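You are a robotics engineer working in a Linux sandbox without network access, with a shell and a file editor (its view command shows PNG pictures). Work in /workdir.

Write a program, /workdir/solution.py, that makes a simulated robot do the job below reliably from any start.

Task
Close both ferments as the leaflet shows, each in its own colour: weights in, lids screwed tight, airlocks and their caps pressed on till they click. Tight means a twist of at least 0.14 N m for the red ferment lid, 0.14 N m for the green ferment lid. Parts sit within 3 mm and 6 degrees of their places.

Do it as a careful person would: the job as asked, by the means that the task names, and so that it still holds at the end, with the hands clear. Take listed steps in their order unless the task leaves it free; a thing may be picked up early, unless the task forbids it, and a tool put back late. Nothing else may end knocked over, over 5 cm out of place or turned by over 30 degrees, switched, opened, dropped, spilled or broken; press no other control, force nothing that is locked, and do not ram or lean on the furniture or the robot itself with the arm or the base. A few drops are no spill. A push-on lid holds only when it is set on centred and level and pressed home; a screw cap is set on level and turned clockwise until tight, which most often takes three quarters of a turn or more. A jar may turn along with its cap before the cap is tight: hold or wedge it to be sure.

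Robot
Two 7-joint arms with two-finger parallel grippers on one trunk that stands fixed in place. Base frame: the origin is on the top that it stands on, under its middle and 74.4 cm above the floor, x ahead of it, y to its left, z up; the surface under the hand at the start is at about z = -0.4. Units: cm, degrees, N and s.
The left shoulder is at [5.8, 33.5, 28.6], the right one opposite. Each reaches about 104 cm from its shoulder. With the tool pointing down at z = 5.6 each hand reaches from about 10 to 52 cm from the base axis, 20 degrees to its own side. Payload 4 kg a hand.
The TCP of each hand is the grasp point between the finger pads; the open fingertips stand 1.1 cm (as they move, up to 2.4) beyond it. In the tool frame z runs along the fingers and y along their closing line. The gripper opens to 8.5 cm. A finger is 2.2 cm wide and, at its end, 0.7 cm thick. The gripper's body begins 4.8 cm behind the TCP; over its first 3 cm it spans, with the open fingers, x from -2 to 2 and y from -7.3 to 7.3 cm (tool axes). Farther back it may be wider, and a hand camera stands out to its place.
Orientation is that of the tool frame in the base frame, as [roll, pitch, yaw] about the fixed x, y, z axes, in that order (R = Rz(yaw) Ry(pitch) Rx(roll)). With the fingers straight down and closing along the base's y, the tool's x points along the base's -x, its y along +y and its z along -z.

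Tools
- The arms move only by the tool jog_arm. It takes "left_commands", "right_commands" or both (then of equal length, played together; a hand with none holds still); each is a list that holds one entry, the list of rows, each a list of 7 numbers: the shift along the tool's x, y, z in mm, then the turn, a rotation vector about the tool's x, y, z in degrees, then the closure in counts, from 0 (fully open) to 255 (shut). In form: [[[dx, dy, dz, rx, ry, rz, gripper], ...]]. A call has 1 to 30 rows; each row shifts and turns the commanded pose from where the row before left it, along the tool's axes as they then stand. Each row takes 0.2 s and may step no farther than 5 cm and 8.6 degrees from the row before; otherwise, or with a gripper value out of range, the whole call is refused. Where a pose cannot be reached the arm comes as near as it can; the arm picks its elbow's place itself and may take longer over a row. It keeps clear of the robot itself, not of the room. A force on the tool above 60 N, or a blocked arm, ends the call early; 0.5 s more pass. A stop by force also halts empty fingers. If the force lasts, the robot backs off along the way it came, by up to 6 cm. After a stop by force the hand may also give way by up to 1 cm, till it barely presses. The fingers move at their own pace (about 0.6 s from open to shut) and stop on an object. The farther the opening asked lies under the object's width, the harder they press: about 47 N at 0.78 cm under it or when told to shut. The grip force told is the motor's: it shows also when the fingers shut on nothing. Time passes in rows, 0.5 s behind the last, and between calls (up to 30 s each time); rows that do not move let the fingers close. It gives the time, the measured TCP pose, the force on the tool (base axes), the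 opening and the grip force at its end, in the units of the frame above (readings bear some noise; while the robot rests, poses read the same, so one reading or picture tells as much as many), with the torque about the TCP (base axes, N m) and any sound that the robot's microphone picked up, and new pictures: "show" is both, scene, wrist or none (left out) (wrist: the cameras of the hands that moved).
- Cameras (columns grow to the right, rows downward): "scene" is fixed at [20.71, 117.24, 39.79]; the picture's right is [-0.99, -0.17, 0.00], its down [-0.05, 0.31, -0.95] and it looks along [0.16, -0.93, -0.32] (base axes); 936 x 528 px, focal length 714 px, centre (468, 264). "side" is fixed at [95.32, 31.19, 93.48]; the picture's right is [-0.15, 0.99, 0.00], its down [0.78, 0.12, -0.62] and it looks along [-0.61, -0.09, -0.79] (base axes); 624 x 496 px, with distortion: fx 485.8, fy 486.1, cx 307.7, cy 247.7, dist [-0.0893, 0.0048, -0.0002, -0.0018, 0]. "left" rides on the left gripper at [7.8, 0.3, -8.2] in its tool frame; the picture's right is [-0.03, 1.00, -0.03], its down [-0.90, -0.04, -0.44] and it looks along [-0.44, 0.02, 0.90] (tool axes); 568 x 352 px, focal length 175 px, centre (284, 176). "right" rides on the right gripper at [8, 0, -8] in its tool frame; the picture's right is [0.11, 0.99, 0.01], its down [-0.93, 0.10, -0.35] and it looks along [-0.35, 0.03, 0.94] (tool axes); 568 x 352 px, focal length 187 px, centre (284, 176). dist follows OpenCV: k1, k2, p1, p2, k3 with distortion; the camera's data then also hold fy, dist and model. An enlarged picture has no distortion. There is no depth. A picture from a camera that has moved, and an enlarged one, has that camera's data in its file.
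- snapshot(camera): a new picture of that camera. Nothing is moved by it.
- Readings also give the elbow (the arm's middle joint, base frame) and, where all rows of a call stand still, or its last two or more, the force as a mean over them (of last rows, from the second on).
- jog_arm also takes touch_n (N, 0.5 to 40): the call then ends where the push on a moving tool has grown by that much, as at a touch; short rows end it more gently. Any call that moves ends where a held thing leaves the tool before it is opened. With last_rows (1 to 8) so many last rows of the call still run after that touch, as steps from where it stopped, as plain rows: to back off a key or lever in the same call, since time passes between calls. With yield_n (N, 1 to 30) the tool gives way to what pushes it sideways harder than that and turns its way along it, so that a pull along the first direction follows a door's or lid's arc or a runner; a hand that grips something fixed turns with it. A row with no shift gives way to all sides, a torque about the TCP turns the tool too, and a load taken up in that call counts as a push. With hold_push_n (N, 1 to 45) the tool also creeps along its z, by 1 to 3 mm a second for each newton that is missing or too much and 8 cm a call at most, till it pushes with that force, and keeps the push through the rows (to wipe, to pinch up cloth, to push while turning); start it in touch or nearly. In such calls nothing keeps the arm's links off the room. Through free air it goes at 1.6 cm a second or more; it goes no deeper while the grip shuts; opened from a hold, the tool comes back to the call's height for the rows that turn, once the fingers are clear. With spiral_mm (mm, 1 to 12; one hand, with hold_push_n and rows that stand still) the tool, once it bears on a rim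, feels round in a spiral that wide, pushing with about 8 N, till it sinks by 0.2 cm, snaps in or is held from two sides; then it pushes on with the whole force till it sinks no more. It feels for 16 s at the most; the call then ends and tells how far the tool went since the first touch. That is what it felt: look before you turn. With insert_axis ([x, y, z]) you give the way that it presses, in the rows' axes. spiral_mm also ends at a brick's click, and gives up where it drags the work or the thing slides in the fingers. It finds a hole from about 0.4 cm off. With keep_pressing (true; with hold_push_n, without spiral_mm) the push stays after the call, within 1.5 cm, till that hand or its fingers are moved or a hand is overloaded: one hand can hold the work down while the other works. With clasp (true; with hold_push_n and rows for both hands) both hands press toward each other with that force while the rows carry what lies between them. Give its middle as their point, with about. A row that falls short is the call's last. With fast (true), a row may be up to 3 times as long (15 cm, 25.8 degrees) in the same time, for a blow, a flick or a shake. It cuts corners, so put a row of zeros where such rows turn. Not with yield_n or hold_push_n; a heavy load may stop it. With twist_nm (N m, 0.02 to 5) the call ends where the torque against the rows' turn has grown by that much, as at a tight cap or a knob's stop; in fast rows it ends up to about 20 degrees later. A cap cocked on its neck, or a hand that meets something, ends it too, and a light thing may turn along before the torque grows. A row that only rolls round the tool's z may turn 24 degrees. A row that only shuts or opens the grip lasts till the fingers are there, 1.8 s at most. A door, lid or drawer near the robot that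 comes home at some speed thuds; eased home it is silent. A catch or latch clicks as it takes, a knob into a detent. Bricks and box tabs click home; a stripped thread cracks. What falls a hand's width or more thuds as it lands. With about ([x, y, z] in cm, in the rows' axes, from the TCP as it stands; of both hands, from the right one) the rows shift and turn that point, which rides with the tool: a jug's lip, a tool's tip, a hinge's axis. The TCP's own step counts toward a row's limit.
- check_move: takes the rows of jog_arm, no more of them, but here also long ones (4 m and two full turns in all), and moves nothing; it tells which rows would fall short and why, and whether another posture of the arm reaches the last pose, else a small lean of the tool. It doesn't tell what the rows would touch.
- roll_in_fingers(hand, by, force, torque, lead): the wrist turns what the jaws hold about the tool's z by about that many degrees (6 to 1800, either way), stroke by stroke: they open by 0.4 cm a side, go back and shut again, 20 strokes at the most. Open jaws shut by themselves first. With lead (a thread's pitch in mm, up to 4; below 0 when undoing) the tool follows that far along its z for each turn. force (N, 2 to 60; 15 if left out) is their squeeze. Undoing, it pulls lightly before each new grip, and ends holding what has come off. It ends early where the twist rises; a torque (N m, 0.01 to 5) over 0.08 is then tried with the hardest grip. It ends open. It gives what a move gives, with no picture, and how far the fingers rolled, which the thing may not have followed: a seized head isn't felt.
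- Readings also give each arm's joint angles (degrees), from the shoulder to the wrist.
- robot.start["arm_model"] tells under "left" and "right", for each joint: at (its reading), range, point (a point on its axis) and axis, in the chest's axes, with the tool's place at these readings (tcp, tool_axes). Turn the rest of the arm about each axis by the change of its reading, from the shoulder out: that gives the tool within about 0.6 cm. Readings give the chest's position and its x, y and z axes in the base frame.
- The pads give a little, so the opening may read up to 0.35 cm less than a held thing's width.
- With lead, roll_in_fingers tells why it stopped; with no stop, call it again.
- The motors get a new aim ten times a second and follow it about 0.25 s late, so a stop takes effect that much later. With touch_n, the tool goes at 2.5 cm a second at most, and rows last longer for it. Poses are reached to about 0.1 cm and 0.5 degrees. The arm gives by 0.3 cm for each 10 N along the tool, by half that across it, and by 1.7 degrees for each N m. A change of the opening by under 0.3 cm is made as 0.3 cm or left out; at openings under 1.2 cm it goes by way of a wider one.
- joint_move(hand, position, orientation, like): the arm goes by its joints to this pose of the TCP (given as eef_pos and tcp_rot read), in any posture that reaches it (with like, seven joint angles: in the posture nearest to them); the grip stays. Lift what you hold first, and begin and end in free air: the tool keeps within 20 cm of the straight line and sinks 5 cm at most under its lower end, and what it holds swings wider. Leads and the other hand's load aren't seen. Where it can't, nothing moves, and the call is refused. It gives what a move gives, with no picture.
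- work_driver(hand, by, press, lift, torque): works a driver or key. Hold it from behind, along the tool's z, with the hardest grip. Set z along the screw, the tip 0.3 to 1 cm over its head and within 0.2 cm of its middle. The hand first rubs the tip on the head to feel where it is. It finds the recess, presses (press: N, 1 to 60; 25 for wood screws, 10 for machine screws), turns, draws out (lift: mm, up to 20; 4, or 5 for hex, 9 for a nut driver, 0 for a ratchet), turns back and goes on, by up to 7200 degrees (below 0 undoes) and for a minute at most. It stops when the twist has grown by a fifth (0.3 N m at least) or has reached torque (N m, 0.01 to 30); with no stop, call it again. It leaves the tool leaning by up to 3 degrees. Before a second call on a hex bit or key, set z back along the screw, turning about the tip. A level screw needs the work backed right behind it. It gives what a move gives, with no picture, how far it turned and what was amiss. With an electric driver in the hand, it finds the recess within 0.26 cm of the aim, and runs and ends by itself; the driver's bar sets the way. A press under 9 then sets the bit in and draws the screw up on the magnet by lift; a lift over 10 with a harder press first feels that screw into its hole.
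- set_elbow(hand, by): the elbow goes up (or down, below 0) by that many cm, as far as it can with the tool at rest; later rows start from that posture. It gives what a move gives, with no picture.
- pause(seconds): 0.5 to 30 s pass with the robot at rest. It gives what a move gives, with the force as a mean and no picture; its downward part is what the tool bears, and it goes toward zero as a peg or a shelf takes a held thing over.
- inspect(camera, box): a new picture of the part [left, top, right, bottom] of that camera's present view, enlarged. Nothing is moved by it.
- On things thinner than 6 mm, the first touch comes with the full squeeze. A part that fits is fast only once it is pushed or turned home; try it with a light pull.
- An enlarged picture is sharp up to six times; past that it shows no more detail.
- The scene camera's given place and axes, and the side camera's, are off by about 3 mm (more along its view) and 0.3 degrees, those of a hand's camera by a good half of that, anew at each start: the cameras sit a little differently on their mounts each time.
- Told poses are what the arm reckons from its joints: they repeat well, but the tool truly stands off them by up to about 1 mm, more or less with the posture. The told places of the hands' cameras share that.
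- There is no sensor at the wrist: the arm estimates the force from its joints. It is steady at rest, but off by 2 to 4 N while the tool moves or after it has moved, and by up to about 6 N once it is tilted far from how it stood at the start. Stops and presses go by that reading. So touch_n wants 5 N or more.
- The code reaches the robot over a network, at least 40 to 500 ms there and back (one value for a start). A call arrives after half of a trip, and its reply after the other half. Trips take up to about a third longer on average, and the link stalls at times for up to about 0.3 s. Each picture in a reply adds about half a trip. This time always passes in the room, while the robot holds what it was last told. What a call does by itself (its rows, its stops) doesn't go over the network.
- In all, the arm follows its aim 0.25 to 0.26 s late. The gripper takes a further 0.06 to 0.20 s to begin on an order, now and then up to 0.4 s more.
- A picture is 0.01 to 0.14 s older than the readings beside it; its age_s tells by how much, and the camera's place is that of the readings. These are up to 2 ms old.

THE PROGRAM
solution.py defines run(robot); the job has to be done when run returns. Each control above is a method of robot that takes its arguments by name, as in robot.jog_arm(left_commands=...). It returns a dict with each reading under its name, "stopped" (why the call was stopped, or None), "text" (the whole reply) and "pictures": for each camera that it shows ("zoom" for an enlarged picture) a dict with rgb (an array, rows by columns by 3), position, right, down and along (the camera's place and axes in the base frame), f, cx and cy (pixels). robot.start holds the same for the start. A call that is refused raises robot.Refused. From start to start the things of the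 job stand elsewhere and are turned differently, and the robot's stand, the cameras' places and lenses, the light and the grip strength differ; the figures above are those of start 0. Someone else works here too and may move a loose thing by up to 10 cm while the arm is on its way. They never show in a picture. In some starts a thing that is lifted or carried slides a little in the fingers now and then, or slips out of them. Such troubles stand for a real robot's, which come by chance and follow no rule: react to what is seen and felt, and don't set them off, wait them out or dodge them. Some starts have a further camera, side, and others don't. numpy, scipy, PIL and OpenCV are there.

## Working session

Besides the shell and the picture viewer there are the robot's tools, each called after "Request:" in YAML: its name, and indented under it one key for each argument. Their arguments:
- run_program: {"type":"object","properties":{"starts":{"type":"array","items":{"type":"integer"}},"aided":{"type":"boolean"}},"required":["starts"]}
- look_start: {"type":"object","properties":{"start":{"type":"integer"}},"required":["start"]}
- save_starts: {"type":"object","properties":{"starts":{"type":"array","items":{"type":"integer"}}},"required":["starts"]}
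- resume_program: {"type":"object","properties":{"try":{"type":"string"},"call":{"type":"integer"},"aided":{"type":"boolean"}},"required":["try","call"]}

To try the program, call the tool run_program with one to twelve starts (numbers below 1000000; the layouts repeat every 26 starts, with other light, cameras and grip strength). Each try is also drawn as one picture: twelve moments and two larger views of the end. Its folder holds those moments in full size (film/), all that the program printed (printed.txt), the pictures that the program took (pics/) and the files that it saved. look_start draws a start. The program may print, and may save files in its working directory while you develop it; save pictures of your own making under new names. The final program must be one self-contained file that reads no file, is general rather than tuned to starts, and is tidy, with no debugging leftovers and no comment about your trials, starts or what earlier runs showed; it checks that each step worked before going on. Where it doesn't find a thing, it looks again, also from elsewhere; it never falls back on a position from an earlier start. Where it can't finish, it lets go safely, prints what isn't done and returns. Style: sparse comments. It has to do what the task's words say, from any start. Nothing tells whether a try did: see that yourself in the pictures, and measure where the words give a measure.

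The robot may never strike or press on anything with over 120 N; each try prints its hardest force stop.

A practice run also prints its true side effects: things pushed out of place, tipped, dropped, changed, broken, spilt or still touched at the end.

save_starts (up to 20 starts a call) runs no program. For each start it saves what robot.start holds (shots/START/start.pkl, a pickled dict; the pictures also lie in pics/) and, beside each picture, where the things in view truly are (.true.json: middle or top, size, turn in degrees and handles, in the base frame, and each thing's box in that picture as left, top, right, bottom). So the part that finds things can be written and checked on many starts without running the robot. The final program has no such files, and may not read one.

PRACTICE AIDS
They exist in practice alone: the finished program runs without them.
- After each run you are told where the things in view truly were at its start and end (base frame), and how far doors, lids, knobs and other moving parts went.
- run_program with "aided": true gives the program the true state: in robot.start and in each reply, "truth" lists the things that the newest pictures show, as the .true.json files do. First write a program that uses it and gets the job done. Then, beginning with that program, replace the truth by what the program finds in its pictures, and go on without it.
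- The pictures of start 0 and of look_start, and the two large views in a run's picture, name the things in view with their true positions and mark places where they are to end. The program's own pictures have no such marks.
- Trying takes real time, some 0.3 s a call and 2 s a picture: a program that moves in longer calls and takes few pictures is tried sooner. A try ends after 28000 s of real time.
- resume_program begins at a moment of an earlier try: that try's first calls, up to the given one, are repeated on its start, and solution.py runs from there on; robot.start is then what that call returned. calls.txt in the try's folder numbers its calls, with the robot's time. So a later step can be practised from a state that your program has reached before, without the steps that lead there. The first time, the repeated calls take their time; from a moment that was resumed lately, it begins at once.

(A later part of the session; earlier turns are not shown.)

```bash
cd /workdir && sed -n 1101,1500p solution.py
```

```text
    def wind_back(self, room):
        for _ in range(2):
            if (back := room - self.room) > 10:
                rows = int(back / 20) + 1
                self.jog([[0, 0, 0, 0, 0, -back / rows]] * rows)

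    def trim(self, goal):
        """Go straight to the goal, and take up what is left of the move."""
        for _ in range(3):
            if not self.pose.near(goal, 0.04, 0.3):
                self.line(goal, 6)
        if not self.pose.near(goal, 0.3, 2):
            raise Setback(f'the {self.side} hand is kept from its place')

    def grip(self, opening):
        self.opening = min(opening, OPEN)
        self.jog(np.zeros((1, 6)))

    def release(self, opening):
        if self.part:
            self.part.pose = self.load
        self.part = self.held = None
        self.grip(opening)

    def enlarge(self, middle, zoom):
        size = np.rint(2 * self.centre / zoom)
        corner = np.clip(np.rint(middle - size / 2), 0, 2 * self.centre - size)
        box = [int(value) for value in (*corner, *(corner + size))]
        return self.robot.inspect(camera=self.side, box=box)['pictures']['zoom']

    def picture_of(self, cloud):
        local = (self.pose @ self.mount).inverse().place(cloud)
        pixels = self.f * local[:, :2] / np.maximum(local[:, 2:], 1) + self.centre
        low, high = pixels.min(0), pixels.max(0)
        return self.enlarge((low + high) / 2, np.clip((2 * self.centre / (high - low)).min(), 1.2, 5.5))

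    def view(self, picture, with_load=False):
        """The picture with the gripper masked out, and with_load its part too."""
        view = View(picture, self.correction)
        for block in tool_blocks(self.width)[:9]:
            view.hide(self.pose.place(block))
        if self.part and with_load:
            for r, low, high in self.part.shape.body:
                view.hide(self.load.place(np.vstack([circle(r + 0.1, low - 0.1), circle(r + 0.1, high)])))
        return view

    def look(self, shape, pose, margin=1.2, with_load=True):
        cloud = (pose.place(shape.cloud)[:, None] + circle(margin, 0, 6)).reshape(-1, 3)
        return self.view(self.picture_of(cloud), with_load)

    def would_see(self, tools, points):
        """Which points would be in the picture with the tool at each of these poses."""
        camera, (columns, rows) = self.pose @ self.mount, 2 * self.centre.astype(int)
        blank = dict(zip(('right', 'down', 'along'), camera.rot.T), position=camera.p, f=self.f,
                     cx=self.centre[0], cy=self.centre[1], rgb=np.zeros((rows, columns, 3)))
        return self.view(blank, True).shows((self.pose @ tools.inverse()).place(points))

    def snapshot(self):
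        return self.view(self.robot.snapshot(camera=self.side)['pictures'][self.side])

    def panorama(self):
        middles = self.centre * grid([0.685, 1.315], [0.333, 0.953])
        return self.view(stitch([self.enlarge(middle, 3) for middle in middles]))

    def calibrate(self):
        self.grip(OPEN)
        pads = [self.pose.place(grid([-2, 2], side * np.array([3.5, 5.8]), [-2, 2])) for side in (1, -1)]
        correction, match = camera_correction(self.pose, [View(self.picture_of(pad)) for pad in pads])
        if match > 0.7:
            self.correction = correction


# ---------------------------------------------------------------- choosing grasps and ways

YAWS = np.arange(0, 360, 15)
DETOUR, TOO_COSTLY = 3, 7


@dataclass
class Grasp:
    """A way to hold a part: `held` is its pose in the tool frame; direct ones allow fitting it."""
    held: Pose
    width: float
    direct: bool
    cost: float


def grasps(kind, width, height, depth, leans, direct, cost=0.0):
    """Grasps with the axis, at this height, lying depth behind the fingertips and leaning off the tool."""
    found = []
    for lean in {wrap(sign * lean) for lean in leans for sign in (1, -1)}:
        tool = Pose(height * UP, DOWN @ turn(Y, lean)).advanced(depth - reach(width))
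        if SHAPES[kind].distance(tool.place(np.vstack(tool_blocks(width)[8:]))).min() > 0.4:
            found.append(Grasp(tool.inverse(), width, direct, cost + 0.5 * min(abs(lean) / 60, 1.5)))
    return found


GRASPS = {
    'jar': (grasps('jar', 6.0, 7.2, 0, [0], True) + grasps('jar', 6.0, 7.8, 1.3, [15, 30, 45], True, 0.4)
            + grasps('jar', 6.0, 6.8, 1.3, range(45, 95, 9), True, 0.3)
            + grasps('jar', 6.0, 5.5, 1.3, range(45, 95, 9), True)
            + grasps('jar', 6.0, 3.0, 1.3, [90, 120, 140], False)),
    'weight': (grasps('weight', 1.38, 1.75, 0, [0], True) + grasps('weight', 1.38, 2.3, 0.5, [20, 40, 60], False)
               + grasps('weight', 4.3, 0.6, 0.4, range(0, 181, 20), False, 0.3)),
    'lid': grasps('lid', 6.1, 0.3, 0, [0], True) + grasps('lid', 6.1, 0.9, 0.4, range(20, 181, 10), False),
    'airlock': (grasps('airlock', 3.2, 5.5, 0, [0], True) + grasps('airlock', 3.2, 6.0, 0.9, range(15, 91, 15), True)
                + grasps('airlock', 3.2, 4.2, 0.9, [70, 90], True, 0.6)
                + grasps('airlock', 3.2, 7.4, 0.9, [50, 70, 90], True, 0.6)
                + grasps('airlock', 3.2, 5.5, 0.25, [90], False)
                + grasps('airlock', 3.2, 3.6, 0.7, [90, 105, 125, 145], False)),
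    'bell': (grasps('bell', 2.1, 2.6, 0, [0], True) + grasps('bell', 2.1, 3.1, 0.6, range(15, 91, 15), True)
             + grasps('bell', 2.1, 3.0, 0.3, [45, 60], True, 0.3)
             + grasps('bell', 2.1, 1.2, 0.6, [90, 115, 140], False)),
    'cap': grasps('cap', 3.82, 0.3, 0, [0], True) + grasps('cap', 3.82, 0.7, 0.2, range(20, 181, 10), False),
}
# The tilts at which a part may be set down: up to 55 degrees it settles upright, at 90 it stays lying.
RESTS = {'jar': (0, 8, 90), 'weight': (0, 15, 30, 45, 55), 'lid': (0, 15, 30, 45, 55, 90),
         'airlock': (90,), 'bell': (0, 8, 90), 'cap': (0, 15, 30, 45, 90)}


@dataclass
class Pick:
    hand: Hand
    grasp: Grasp
    tool: Pose
    opening: float
    cost: float
    rest: Pose = None

    @property
    def hover(self):
        return self.tool.advanced(-8)

    def __lt__(self, other):
        return self.cost < other.cost


def pinch(gaps, wanted, weight):
    """The cost of gaps that are narrower than wanted; steep once they close."""
    cost = weight * np.maximum(1 - gaps / wanted, 0) ** 2 + 10 * np.maximum(-gaps, 0)
    return cost.max(-1) + 2 * cost.mean(-1)


def crowding(world, tools, opening, without=()):
    """The cost of how near the tool comes to things at each of these poses."""
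    blocks = tool_blocks(opening)
    gaps, fingers = world.gaps(tools.place(np.vstack(blocks)), without), sum(map(len, blocks[:4]))
    return pinch(gaps[..., :fingers], 0.5, 1.2) + pinch(gaps[..., fingers:], 2.5, 3)


def effort(hand, tools, also=()):
    """The cost of reaching each pose, and the poses in `also` from it in the same posture."""
    chain = hand.chain
    postures = chain.easiest(tools)
    strains = [chain.strain(postures)] + [chain.strain(chain.nearest(other, postures)) for other in also]
    bulges = tools.place(np.array([chain.wrist, chain.wrist / 2, 0.6 * hand.mount.p]))
    beside_other = pinch(norm(bulges[..., :2] - chain.shoulder[:2] * [1, -1]) - 16, 9, 2)
    return np.max(strains, axis=0) + beside_other + np.abs(postures - hand.posture).max(1) / 700


def placings(world, hand, part, held, width, targets, rise):
    """The least cost and its tool pose for bringing a held part down from `rise` to any of the targets."""
    tools = targets @ held.inverse()
    costs = effort(hand, tools, [tools.shifted(rise * UP), tools.advanced(-6)])
    able = costs < TOO_COSTLY
    if able.any():
        without = [other for other in world.parts.values() if other is part or other.fitted
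                   and other.kind != 'lid' and norm((other.pose.p - targets.p[0])[:2]) < 1]
        costs[able] += np.maximum(crowding(world, tools[able], width + 1, without),
                                  crowding(world, tools[able].advanced(-5), width + 1, without))
    return costs.min(), tools[costs.argmin()]


def goal_of(world, part, held, width):
    """Where the part is let go: on its seat, or as near it as the fingers can follow."""
    seat = world.seat(part)
    if part.kind != 'bell':
        return seat
    free_length = held.inverse().place(tool_blocks(width)[0])[:, 2].min()
    return seat.advanced(part.entry - free_length + 0.15)


def fitting(world, hand, part, held, width):
    """The cost and the tool pose of the best way to bring a held part to its seat."""
    return placings(world, hand, part, held, width, goal_of(world, part, held, width).spun(YAWS), part.entry + 5)


def picks(world, hands, part, pose, direct):
    """For each hand and grasp, the best way to take the part at this pose; the cheapest first."""
    found = []
    for hand, grasp in itertools.product(hands, GRASPS[part.kind]):
        if direct and not grasp.direct:
            continue
        tools = Pose(pose.p, any_frame(pose.axis)).spun(YAWS) @ grasp.held.inverse()
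        costs = grasp.cost + effort(hand, tools, [tools.advanced(-8), tools.shifted(8 * UP)])
        costs += 2 * tools.rot[:, 2, 1] ** 2 + 0.004 * norm(pose.p - hand.chain.shoulder)
        able = (costs < TOO_COSTLY) & (tools.axis[:, 2] < 0.1)
        if able.any():
            tools, options = tools[able], []
            costs = costs[able] + crowding(world, tools, grasp.width, [part]) / 2
            for bump in part.bumps:
                costs += ramp(norm(tools.place(fingertips(grasp.width)) - bump).min(1), 2, 0)
            for slack, price in ((2.2, 0), (1.1, 0.3), (0.45, 1.1)):
                opening = grasp.width + slack
                way = [crowding(world, tools.advanced(-back), opening, [part]) for back in (0, 3, 8)]
                total = costs + price + 0.3 * slack * len(part.bumps) + np.max(way, axis=0)
                options.append(Pick(hand, grasp, tools[total.argmin()], opening, total.min()))
            found.append(min(options))
    return sorted(found)


def direct_pick(world, hands, part, pose):
    """The best pick that takes the part from this pose straight to its seat."""
    best = Pick(None, None, None, 0, 4 * TOO_COSTLY)
    for pick in picks(world, hands, part, pose, True):
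        if pick < best:
            pick.cost += fitting(world, pick.hand, part, pick.grasp.held, pick.grasp.width)[0]
            best = min(best, pick)
    return best


def free_spots(world, hand, part):
    """Level places with room to set the part down, each with the cost of going on from there."""
    hands = [hand, hand.other]
    groups = [board.place(grid(np.arange(-8, 9, 2), np.arange(-5, 6, 2), [THICK])) for board in world.boards]
    groups += [world.stand.place(grid(side * np.arange(0, 25, 3), np.arange(-18, 19, 3), [0])) for side in (1, -1)]
    chosen = []
    for spots in groups:
        around = world.gaps(spots[:, None] + np.vstack([circle(r, 3, 8) for r in (1, 3, 5)]), [part]).min(1)
        tools = Pose(spots + 3 * UP, DOWN)[:, None].spun(YAWS[::6])
        strain = np.min([effort(one, tools.flat).reshape(len(spots), -1) for one in hands], axis=(0, 2))
        room = around + 0.2 * world.gaps(spots + 6 * UP, [part]) - strain - 0.02 * np.abs(spots[:, 0] - 34)
        if around[room.argmax()] > 2:
            spot = spots[room.argmax()]
            chosen.append((spot, direct_pick(world, hands, part, Pose(spot)).cost))
    return chosen


def resting_place(world, hand, part, held, width, spots):
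    """The cost, tool pose and final pose of the best way to set a held part down."""
    options = [(np.inf, None, None)]
    for (spot, onward), tilt in itertools.product(spots, RESTS[part.kind]):
        for rot in turn(Y, [tilt, -tilt][:1 + (tilt > 0)]):
            local = Pose(at_height(-rot[:, 2] * part.shape.height / 2, part.shape.underside(rot[:, 2])), rot)
            cost, tool = placings(world, hand, part, held, width, Pose(spot).spun(YAWS) @ local, 8)
            cost += onward + tilt / 25 + 0.005 * norm(spot - part.pose.p)
            options.append((cost, tool, tool @ held if tilt == 90 else Pose(spot)))
    return min(options, key=lambda option: option[0])


def choose_pick(world, hands, part):
    """The best pick from which the part can be fitted, or else be set down to be taken anew."""
    best = direct_pick(world, hands, part, part.pose)
    if best.cost > DETOUR + 1:
        spots = free_spots(world, hands[0], part)
        for pick in picks(world, hands, part, part.pose, False)[:12]:
            cost, _, pick.rest = resting_place(world, pick.hand, part, pick.grasp.held, pick.grasp.width, spots)
            pick.cost += cost + DETOUR
            best = min(best, pick)
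    if best.hand is None:
        raise Setback(f'no way to take the {part}')
    return best


def route(world, hand, goal, posture):
    """Poses that lead to the goal, straight in the joints and raised as far as things require."""
    chain, start, cloud = hand.chain, hand.pose, hand.cloud
    other_arm = hand.other.chain.spine(hand.other.read('joint angles')[None])[0]
    options = []
    for top in world.table + np.array([0, 14, 20, 27, 35, 45]):
        ends = [Pose(at_height(end.p, max(end.p[2], top)), end.rot) for end in (start, goal)]
        knots = [hand.posture, chain.nearest(ends[0], hand.posture)[0], chain.nearest(ends[1], posture)[0], posture]
        fine = np.vstack([np.linspace(a, b, 40) for a, b in itertools.pairwise(knots)])
        poses = chain.forward(fine)
        steps = poses[:-1].inverse() @ poses[1:]
        rows = np.maximum(norm(steps.p) / 4, np.degrees(Rotation.from_matrix(steps.rot).magnitude()) / 7)
        clock = np.concatenate([[0], np.cumsum(rows + 1e-6)])
        ticks = np.linspace(0, clock[-1], int(clock[-1]) + 2)
        postures = np.stack([np.interp(ticks, clock, joint) for joint in fine.T], 1)
        path, spine = chain.forward(postures), chain.spine(postures)
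        gaps = world.gaps(path.place(cloud), [hand.part]).min(1)
        gaps = np.minimum(gaps, norm(spine[:, :, None] - other_arm).min((1, 2)) - 16)
        gaps = np.minimum(gaps, world.gaps(spine[:, 8:16]).min(1) - 2.5)
        cost = pinch(gaps[1:-1, None], 3.5, 3).sum() + 0.1 * len(ticks)
        options.append((cost + np.maximum(-chain.slack(postures), 0).sum(), path))
    return min(options, key=lambda option: option[0])[1]


def overlooks(hand, point, rings):
    """Tool poses, fingers down, that have the camera on these rings (radius, height) over the point."""
    eyes = point + np.vstack([circle(radius, height, 8) for radius, height in rings])
    tools = Pose(eyes)[:, None] @ ORIGIN.spun(YAWS[::3]) @ Pose(np.zeros(3), DOWN) @ Pose(-hand.mount.p)
    return tools.flat


def vantages(world, hand, shape, pose, tools, count, without):
    """Tool poses, out of these, from which the shape is best seen from different sides."""
    points = pose.place(shape.ring_points)
    eyes = (tools @ hand.mount).p
    seen = np.mean(hand.would_see(tools, points) & ~world.hides(points, eyes, without), axis=1)
    costs = effort(hand, tools) + 0.02 * norm(tools.p - tools.p.mean(0)) + 3 * (1 - seen + ramp(seen, 0.3, 0))
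    costs += pinch(world.gaps(tools.place(hand.cloud), [hand.part]), 3, 4)
    chosen = []
    for _ in range(count):
        chosen.append(costs.argmin())
        costs += 4 * ramp(angle(eyes - pose.p, eyes[chosen[-1]] - pose.p), 24, 5)
        costs += angle(tools.rot[..., 0], tools.rot[chosen[-1], :, 0]) / 300
    return [tools[i] for i in reversed(chosen)]


# ---------------------------------------------------------------- the job

STATIONS = (((32, 53, 49), (34, 41, 0), 25), ((46, 28, 49), (35, 31, 0), 0), ((28, 7, 49), (32, 19, 0), 25))
ASIDE = np.vstack([np.zeros(3), circle(4, 0, 8), circle(8.5, 1, 8), circle(10, 6, 8)])
# How far back and down a level hand may go to see past its fingers.
RETREATS = ((0, 0), (9, 1), (9, 7), (16, 7))
OVER_SEAT = ((3.5, 15), (5, 22))
CARRIERS = {None: (RING, LEVEL), 'jar': (JAR_IN_RING, SIDEWAYS), 'lid': (SHAPES['lid'], LEVEL),
            'airlock': (SHAPES['airlock'], (1, 1, 1, 0.3, 0.3, 1))}
# Where the fingertips can bear on a part: the height of its top and the opening that meets it.
TOPS = {'lid': (1.6, 4.0), 'airlock': (8.5, 2.4), 'cap': (1.3, 1.6)}
# A jar that slides in the fingers is still held by its neck.
SQUEEZE, NECK = 0.9, 5.3
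TIGHT = 0.14
THREAD, STROKE = 450, 250
TRIES = 8


class Job:
    def __init__(self, robot):
        self.robot, self.readings = robot, dict(robot.start)
        self.hands = [Hand(robot, self.readings, side) for side in ('left', 'right')]
        self.hands[0].other, self.hands[1].other = self.hands[::-1]
        self.world = World([hand.chain.shoulder for hand in self.hands])
        self.surveys, self.lost = 0, True

    # ------------------------------------------------------------ moving about

    def unwind(self, hand):
        """Rows let the shoulder wind up by degrees; set it back where there is room to."""
        joints = hand.read('joint angles')
        if abs(joints[2]) > 25:
            way = hand.chain.forward(np.linspace(joints, hand.posture, 7))
            if self.world.gaps(way.place(hand.cloud), [hand.part]).min() > 1.5:
                hand.swing_to(hand.pose, hand.posture)

    def drive(self, hand, path):
        """Follow a path leg by leg; tell whether the arm kept to it."""
        for first in range(0, len(path.p) - 1, 16):
            leg = path[first:first + 17]
            if stop := hand.follow(leg):
                raise Setback(f'the {hand.side} hand was stopped on its way: {stop}')
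            if not hand.pose.near(leg[-1], 0.9, 1.5):
                return False
            self.unwind(hand)
        return True

    def travel(self, hand, goal):
        chain = hand.chain
        for _ in range(3):
            postures = np.vstack([chain.nearest(goal, hand.posture), chain.easiest(goal)])
            posture = postures[np.argmin(chain.strain(postures) + [0, 1])]
            if chain.slack(posture) < 0:
                break
            if not self.drive(hand, route(self.world, hand, goal, posture)):
                hand.swing_to(goal, posture)
            if hand.pose.near(goal, 1, 2):
                return
        raise Setback(f'out of reach for the {hand.side} hand')

    def park(self, hand):
        place = np.array([18, 72, 40]) * hand.mirror
        rest = Pose(place, frame(-UP, place - hand.chain.shoulder))
        if not hand.pose.near(rest, 3, 12):
            self.travel(hand, rest)

    def ease(self, hand, goal, speed=1.5, touch=8):
        """Move gently toward the goal till something is touched; return how far it still is."""
        way = unit(goal.p - hand.pose.p)
        for _ in range(4):
            before = hand.pose.p
            if not hand.line(goal, speed, touch_n=touch) or (hand.pose.p - before) @ way < 0.1:
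                break
        return (goal.p - hand.pose.p) @ way

    # ------------------------------------------------------------ looking

    def survey(self):
        """Look over the whole bench, from a little elsewhere each time."""
        panoramas, triples = [], []
        elsewhere = min(self.surveys, 1) * 5 * direction(90, 137 * (self.surveys - 1))
        self.surveys += 1
        for hand in self.hands:
            if hand.pose.p[2] < 35:
                hand.line(Pose(at_height(hand.pose.p, 37), hand.pose.rot))
        for hand in self.hands:
            self.park(hand.other)
            hand.opening = OPEN
            for eye, aim, pitch in STATIONS:
                rot = frame(np.subtract(aim, eye) * hand.mirror, X) @ turn(Y, 10)
```

```bash
cd /workdir && sed -n 1501,1910p solution.py
```

```text
                eye = eye * hand.mirror + elsewhere
                self.travel(hand, Pose(eye - rot @ hand.mount.p, rot))
                if hand.correction is ORIGIN:
                    hand.calibrate()
                panoramas.append(hand.panorama())
                rot = rot @ turn(Y, pitch)
                triples.append([])
                for shift in (0, -7 * X, 7 * Y * hand.mirror):
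                    hand.line(Pose(eye + shift - rot @ hand.mount.p, rot))
                    triples[-1].append(hand.snapshot())
        self.world.read_furniture(panoramas)
        self.world.read_parts(panoramas)
        del panoramas
        self.world.read_clutter(np.vstack([surface_points(triple, self.world.table) for triple in triples]))
        self.lost = False

    def onlooker(self, point, rings):
        """The hand that looks most easily at this point, open and with the other out of its way."""
        hand = min(self.hands, key=lambda hand: np.sort(effort(hand, overlooks(hand, point, rings)))[25])
        self.park(hand.other)
        hand.grip(OPEN)
        return hand

    def watch(self, hand, shape, pose, tools, count=2, margin=1.2, without=()):
        views = []
        for tool in vantages(self.world, hand, shape, pose, tools, count, [hand.part, *without]):
            self.travel(hand, tool)
            views.append(hand.look(shape, pose, margin))
        return views

    def hunt(self, part):
        """Search the surroundings of where the part was last, and failing that the whole bench."""
        if part.pose:
            spot, rings = Pose(at_height(part.middle, self.world.table + THICK)), [(5, 39), (14, 39)]
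            hand = self.onlooker(spot.p, rings)
            views = self.watch(hand, PATCH, spot, overlooks(hand, spot.p, rings), 3, without=self.world.parts.values())
            fit = self.world.seek(part, views, spot.p[:2, None] + [-17, 17])
            if fit.match > 0.85 * part.shape.sure:
                part.pose, part.astray = fit.pose, False
                return
        self.survey()
        if not part.pose:
            raise Setback(f'the {part} is not in sight')

    def confirm(self, part, views):
        """Measure a loose part in close views; tell whether it is still there in the last of them."""
        shape = part.shape
        ways = [part.pose] if part.lies_either_way else [part.pose, flipped(shape, part.pose)]
        fits = [polish(shape, way, views) for way in ways]
        fit = max(fits, key=lambda fit: fit.match - 0.1 * (fit.pose.axis[2] < -0.2))
        fit = refine(shape, fit.pose, views, start=0.1)
        newest = refine(shape, fit.pose, views[-1:], FIXED, start=0.05)
        if min(fit.match, 1.3 * newest.match) < shape.sure or tint_of(shape, fit.pose, part.colour, views) < 0.15:
            return False
        pose = part.pose = fit.pose
        if shape.ends_alike and not part.lies_either_way:
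            mouth_up = pose if pose.axis[2] < 0 else flipped(shape, pose)
            pose = mouth_up if openness(shape, mouth_up, views) > 0 else flipped(shape, mouth_up)
        if angle(pose.axis, UP) < (1.5 if part.kind == 'airlock' else 7):
            pose = refine(shape, Pose(pose.at(shape.height / 2) - shape.height / 2 * UP), views, LEVEL, start=0.1).pose
        part.pose = pose
        return pose.p[2] - shape.underside(pose.axis) > self.world.table - 0.7

    def tell_ends(self, hand, part):
        """Look at both ends of a lying part, and turn its pose round if need be."""
        shape, ways, views = part.shape, [part.pose, flipped(part.shape, part.pose)], []
        for way in ways:
            tools = overlooks(hand, part.middle - (11 + shape.height / 2) * way.axis, [(2, 16), (5, 20)])
            views += self.watch(hand, shape, way, tools, 1, shape.height / 3 + 0.5, [part])
        if shape.ends_alike:
            scores = [openness(shape, track(shape, way, [view], 0.5, 6).pose, [view]) for way, view in zip(ways, views)]
        else:
            scores = [track(shape, way, views, starts=5).match for way in ways]
        part.pose = ways[np.argmax(scores)]

    def check_load(self, hand):
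        shape = hand.part.shape
        fit = fit_held(shape, hand.pose, hand.held, hand.look(shape, hand.load, with_load=False))
        if fit.match < 0.85 * shape.sure:
            raise Setback(f'the {hand.part} has slid in the fingers')
        hand.held = hand.pose.inverse() @ fit.pose

    def check_carrier(self, hand, part, hover):
        """Measure what the part goes onto, with the arm that brings it."""
        world, carrier = self.world, self.world.carrier(part)
        shape, loose = CARRIERS[SEATS[part.kind][0]]
        pose = carrier.pose if carrier else world.ring(part.ferment)
        ahead = at_height(hover.axis, 0)
        tools = hover.shifted(np.vstack([ASIDE - back * ahead - down * norm(ahead) * UP for back, down in RETREATS]))
        fit = realign(shape, pose, self.watch(hand, shape, pose, tools, without=world.stack(part.ferment)), loose)
        if fit.match < shape.sure:
            raise Lost(f'the place for the {part} is not where it was')
        shift = fit.pose.p - pose.p
        for other in world.stack(part.ferment):
            other.pose = fit.pose if other is carrier else other.pose.shifted(shift)
        if not carrier:
            world.stand = world.stand.shifted(shift)

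    def is_seated(self, hand, part):
        shape, seat = part.shape, self.world.seat(part)
        hand.grip(OPEN)
        tools = overlooks(hand, seat.at(shape.height), OVER_SEAT)
        views = self.watch(hand, shape, seat, tools, without=[part, *self.world.stack(part.ferment)])
        if part.kind == 'bell':
            airlock = self.world.carrier(part)
            airlock.pose = realign(airlock.shape, airlock.pose, views, SIDEWAYS).pose
        fit = refine(shape, self.world.seat(part), views, SIDEWAYS)
        if fit.match < 0.75 * shape.sure or norm(fit.pose.p - self.world.seat(part).p) > 0.5:
            return False
        part.pose = fit.pose
        return True

    # ------------------------------------------------------------ taking and setting down

    def approach(self, part):
        """Get a hand over the part, looking closely, till plan and sight agree."""
        pick, views = choose_pick(self.world, self.hands, part), []
        hand = pick.hand
        self.park(hand.other)
        hand.opening = OPEN
        if part.lies_either_way:
            self.tell_ends(hand, part)
            pick = choose_pick(self.world, [hand], part)
        for count in (3 if part.kind == 'jar' else 2, 1, 1):
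            views = views[-2:] + self.watch(hand, part.shape, part.pose, pick.hover.shifted(ASIDE), count, 1.5, [part])
            if not self.confirm(part, views):
                part.false_places.append(part.middle)
                raise Setback(f'the {part} is not where it was')
            pick = choose_pick(self.world, [hand], part)
            if hand.pose.near(pick.hover, 12, 35):
                break
        self.travel(hand, pick.hover)
        return pick

    def take(self, part):
        pick = self.approach(part)
        hand, grasp, shape = pick.hand, pick.grasp, part.shape
        hand.opening = pick.opening
        above = pick.tool.advanced(-max(reach(pick.opening) - grasp.held.place(shape.cloud)[:, 2].min() + 0.8, 2))
        hand.trim(above)
        last = refine(shape, part.pose, [hand.look(shape, part.pose)], RESTING, Pose(part.middle), 0.1)
        if last.match < 0.6 * shape.sure:
            raise Setback(f'the {part} has moved')
        if self.ease(hand, pick.tool, 2.5) > 0.35:
            part.bumps.extend(pick.tool.place(fingertips(grasp.width)))
            raise Setback(f'the fingers met something beside the {part}')
        hand.grip(min(grasp.width, NECK) - SQUEEZE)
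        if not -0.5 < hand.width - grasp.width < 0.15:
            part.bumps.extend(pick.tool.place(fingertips(grasp.width)))
            raise Setback(f'the fingers did not close on the {part}')
        part.bumps.clear()
        foot = (hand.pose.inverse() @ part.pose).p
        hand.part, hand.held = part, Pose(foot * [1, 0, 1], grasp.held.rot)
        hand.line(hand.pose.shifted(5 * UP), 6)
        return pick

    def let_go(self, hand, slack=1.4, clear=3.0):
        """Open the fingers and draw them back clear of the part."""
        back = reach(hand.width) - hand.held.place(hand.part.shape.cloud)[:, 2].min()
        hand.release(hand.width + slack)
        hand.line(hand.pose.advanced(-back - clear), 6)

    def set_down(self, hand):
        """Set the held part down in a free place; tell whether it stands as it was held."""
        part = hand.part
        with contextlib.suppress(Setback):
            self.check_load(hand)
        spots = free_spots(self.world, hand, part)
        _, tool, rest = resting_place(self.world, hand, part, hand.held, hand.width, spots)
        if tool is None:
            raise Setback(f'no room to set the {part} down')
        self.travel(hand, tool.shifted(5 * UP))
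        if self.ease(hand, tool.shifted(0.7 * UP), 2.5) < 0.3:
            self.ease(hand, tool.shifted(-0.5 * UP), 1, 6)
        self.let_go(hand, 2.4)
        upright, part.pose = angle(part.pose.axis, UP) < 10, rest
        return upright

    # ------------------------------------------------------------ fitting

    def line_up(self, hand):
        """Bring the held part just over its seat; return the tool's pose with the part let in."""
        world, part = self.world, hand.part
        goal = goal_of(world, part, hand.held, hand.width)
        _, tool = fitting(world, hand, part, hand.held, hand.width)
        rise = part.entry - (goal.p - world.seat(part).p) @ goal.axis
        self.check_carrier(hand, part, tool.shifted((rise + 4) * UP))
        for gap in (2.5, 0.7):
            goal = goal_of(world, part, hand.held, hand.width)
            tool = Pose(goal.p, swing(hand.load.axis, goal.axis) @ hand.load.rot) @ hand.held.inverse()
            if gap > 1:
                hand.line(tool.shifted((rise + gap) * goal.axis), 8)
                self.check_load(hand)
        hand.trim(tool.shifted((rise + gap) * goal.axis))
        return tool

    def shortfall(self, hand):
        seat = self.world.seat(hand.part)
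        return (hand.load.p - seat.p) @ seat.axis

    def lower_in(self, hand, tool):
        part = hand.part
        over = 0 if part.kind == 'bell' else 0.1
        if self.ease(hand, tool.shifted(-over * UP), 1.2) > over + 0.35:
            return False
        if part.kind != 'jar':
            hand.trim(Pose(at_height(tool.p, hand.pose.p[2] + over), tool.rot))
        self.let_go(hand, 0.55 if part.kind == 'weight' else 1.4)
        if not self.is_seated(hand, part):
            raise Setback(f'the {part} does not sit in its place')
        return True

    def centre(self, hand, bell):
        """Bring a bell to the middle of its airlock with one fingertip, twisting so that it slides."""
        opening, world = 3.5, self.world
        from_tip = Pose(np.array([0, opening / 2 + 0.45, reach(opening)])).inverse()
        for _ in range(3):
            move = world.seat(bell).p - bell.pose.p
            if norm(move) < 0.18:
                return
            tips = Pose(bell.pose.at(bell.shape.height) + move / 2, frame(-UP, np.cross(move, UP))).spun([0, 180])
            costs = effort(hand, tips @ from_tip) + crowding(world, tips @ from_tip, opening, world.stack(bell.ferment))
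            tool, hand.opening = tips[costs.argmin()] @ from_tip, opening
            self.travel(hand, tool.advanced(-5))
            hand.trim(tool.advanced(-2))
            if self.ease(hand, tool.advanced(0.4), 0.8, 5) < 0.8:
                shares = np.linspace(0, 1, 25)
                tips = (hand.pose @ from_tip.inverse()).shifted(np.outer(ramp(shares, 0, 0.7), move))
                hand.follow(tips.spun(16 * np.sin(4 * np.pi * shares)) @ from_tip, hold_push_n=6)
            hand.line(hand.pose.advanced(-0.5), 0.5)
            self.lift_off(hand)
            if not self.is_seated(hand, bell):
                return

    def bear_on(self, hand, part):
        """Set the fingertips on top of a part; return how far it stands above its seat."""
        top, opening = TOPS[part.kind]
        tool = Pose(self.world.seat(part).at(top + reach(opening)), frame(-UP, hand.pose.rot[:, 0] + 0.01 * X))
        hand.grip(opening)
        if not hand.pose.near(tool, 6, 10):
            tool = tool.spun(YAWS[effort(hand, tool.spun(YAWS)).argmin()])
            self.travel(hand, tool.advanced(-3))
        hand.trim(tool.advanced(-1))
        self.ease(hand, tool.advanced(0.6), 1)
        return hand.pose.p[2] - tool.p[2]

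    def lift_off(self, hand):
        clear = hand.pose.advanced(-4.5)
        if hand.line(clear, 8):
            hand.line(clear, 8)

    def wind(self, hand, lid, degrees):
        """Turn the lid clockwise by its rim, stroke by stroke, pressing it on its thread."""
        grasp, seat = GRASPS['lid'][0], self.world.seat(lid)
        first = [np.clip(hand.room, 1, min(degrees, STROKE))] if hand.part else []
        count = int(np.ceil((degrees - sum(first)) / STROKE))
        for stroke in first + [(degrees - sum(first)) / count for _ in range(count)]:
            if not hand.part:
                hand.grip(grasp.width + 1.4)
                hand.wind_back(stroke + 20)
                self.unwind(hand)
                foot = at_height(seat.p, max(lid.pose.p[2], seat.p[2]))
                hand.trim(Pose(foot + grasp.held.p[2] * UP, frame(-UP, hand.pose.rot[:, 0])))
                hand.grip(grasp.width - SQUEEZE)
                hand.part, hand.held = lid, grasp.held
            axis = Pose(hand.load.p)
            turns = axis.spun(-np.linspace(0, stroke, int(stroke / 8) + 2)) @ axis.inverse()
            hand.follow(turns @ hand.pose, hold_push_n=13)
            self.let_go(hand, clear=2.5)

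    def tighten(self, hand, lid):
        """Wedge the jar in its ring by bearing on the lid while turning it; return the twist and its height."""
        def twist(**options):
            hand.jog([[0, 0, 0, 0, 0, 3]] * 4, **options)
            return hand.read('moment')[2]

        hand.wind_back(190)
        self.unwind(hand)
        idle = np.mean([twist() for _ in range(4)])
        height, torques = self.bear_on(hand, lid), [0]
        for _ in range(10):
            torque = twist(hold_push_n=35, keep_pressing=True) - idle
            if hand.read('contact_force')[2] > 25:
                torques.append(torque)
            if len(torques) > 4 and np.mean(torques[-3:]) > 1.8 * TIGHT:
                break
        self.lift_off(hand)
        return np.mean(torques[-3:]), height

    def screw_on(self, hand, tool):
        lid = hand.part
        self.ease(hand, tool, 0.8)
        if self.shortfall(hand) > lid.entry - 0.3:
            return False
        for degrees, margin, leeway in ((THREAD + 15, 1.5, 0.3), (STROKE, 1.25, 0.4), (THREAD, 1, 0.55)):
            with contextlib.suppress(Setback):
                self.wind(hand, lid, degrees)
                torque, height = self.tighten(hand, lid)
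                if torque > margin * TIGHT and height < leeway:
                    return True
        lid.tries = TRIES
        raise Setback(f'the {lid} does not come tight')

    def press_on(self, hand, tool):
        part, hand.clicked = hand.part, False
        self.ease(hand, tool, 0.8)
        if self.shortfall(hand) > part.entry - 0.25 and not hand.clicked:
            return False
        way = (-self.world.seat(part).axis @ hand.pose.rot).tolist()
        for force in (15, 24):
            if not hand.clicked:
                hand.jog(np.zeros((6, 6)), hold_push_n=force, insert_axis=way)
        self.let_go(hand)
        if not hand.clicked:
            self.bear_on(hand, part)
            for force in (32, 45, 45):
                if not hand.clicked:
                    hand.jog(np.zeros((8, 6)), hold_push_n=force)
            self.lift_off(hand)
        if not hand.clicked:
            raise Setback(f'the {part} does not click')
        return True

    def fit(self, part):
        for _ in range(4):
            pick = self.take(part)
            if pick.rest is None:
                break
            if not self.set_down(pick.hand):
                self.hunt(part)
        else:
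            raise Setback(f'the {part} does not come to lie so that it can be fitted')
        hand = pick.hand
        join = {'lid': self.screw_on, 'airlock': self.press_on, 'cap': self.press_on}.get(part.kind, self.lower_in)
        for _ in range(3):
            if join(hand, self.line_up(hand)):
                if part.kind == 'bell':
                    self.centre(hand, part)
                return
            hand.line(hand.pose.shifted((part.entry + 2) * UP), 5)
        raise Setback(f'the {part} does not go in')

    # ------------------------------------------------------------ the whole

    def free(self, hand):
        """Put down whatever the hand holds, and get it clear."""
        if hand.part:
            with contextlib.suppress(Setback, self.robot.Refused):
                self.set_down(hand)
        if hand.part:
            with contextlib.suppress(Dropped):
                self.ease(hand, hand.pose.shifted((self.world.table - hand.pose.p[2]) * UP), 2)
            hand.release(hand.width + 1.4)
        if hand.pose.p[2] < self.world.table + 26:
            hand.grip(hand.width + 0.6)
            hand.line(hand.pose.advanced(-5), 8)

    def fell_in(self, part):
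        """Whether a part that only has to lie in its place has got there by itself."""
        seat = self.world.seat(part)
        if part.kind in TOPS or not part.pose or norm((part.middle - seat.p)[:2]) > 2:
            return False
        return self.is_seated(self.onlooker(seat.at(part.shape.height), OVER_SEAT), part)

    def attempt(self, part):
        after_survey = self.lost
        try:
            if self.lost:
                self.survey()
            if not self.fell_in(part):
                if part.astray:
                    self.hunt(part)
                self.fit(part)
            part.pose, part.fitted = self.world.seat(part), True
        except (Setback, self.robot.Refused) as setback:
            print(f'Setback: {setback}.')
            part.tries, part.astray = part.tries + 1, True
            for hand in self.hands:
                self.free(hand)
            if isinstance(setback, Lost):
                self.lost = True
                if after_survey and part.kind == 'weight':
                    self.world.carrier(part).fitted = False

    def next_part(self):
        undone = [part for part in self.world.parts.values() if not part.fitted]
        given_up = {part.ferment for part in undone if part.tries >= TRIES}
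        return next((part for part in undone if part.ferment not in given_up), None)

    def review(self, cap):
        """See that a finished ferment still stands with its cap on."""
        with contextlib.suppress(Setback, self.robot.Refused):
            cap.fitted = cap.fitted and self.is_seated(self.onlooker(cap.middle, OVER_SEAT), cap)

    def run(self):
        while part := self.next_part():
            self.attempt(part)
        for colour in COLOURS:
            self.review(self.world.parts[colour, 'cap'])
        for hand in self.hands:
            with contextlib.suppress(Setback, self.robot.Refused):
                self.park(hand)
        undone = [str(part) for part in self.world.parts.values() if not part.fitted]
        print(f"Not done: {', '.join(undone)}." if undone else 'Both ferments are closed.')


def run(robot):
    Job(robot).run()
```

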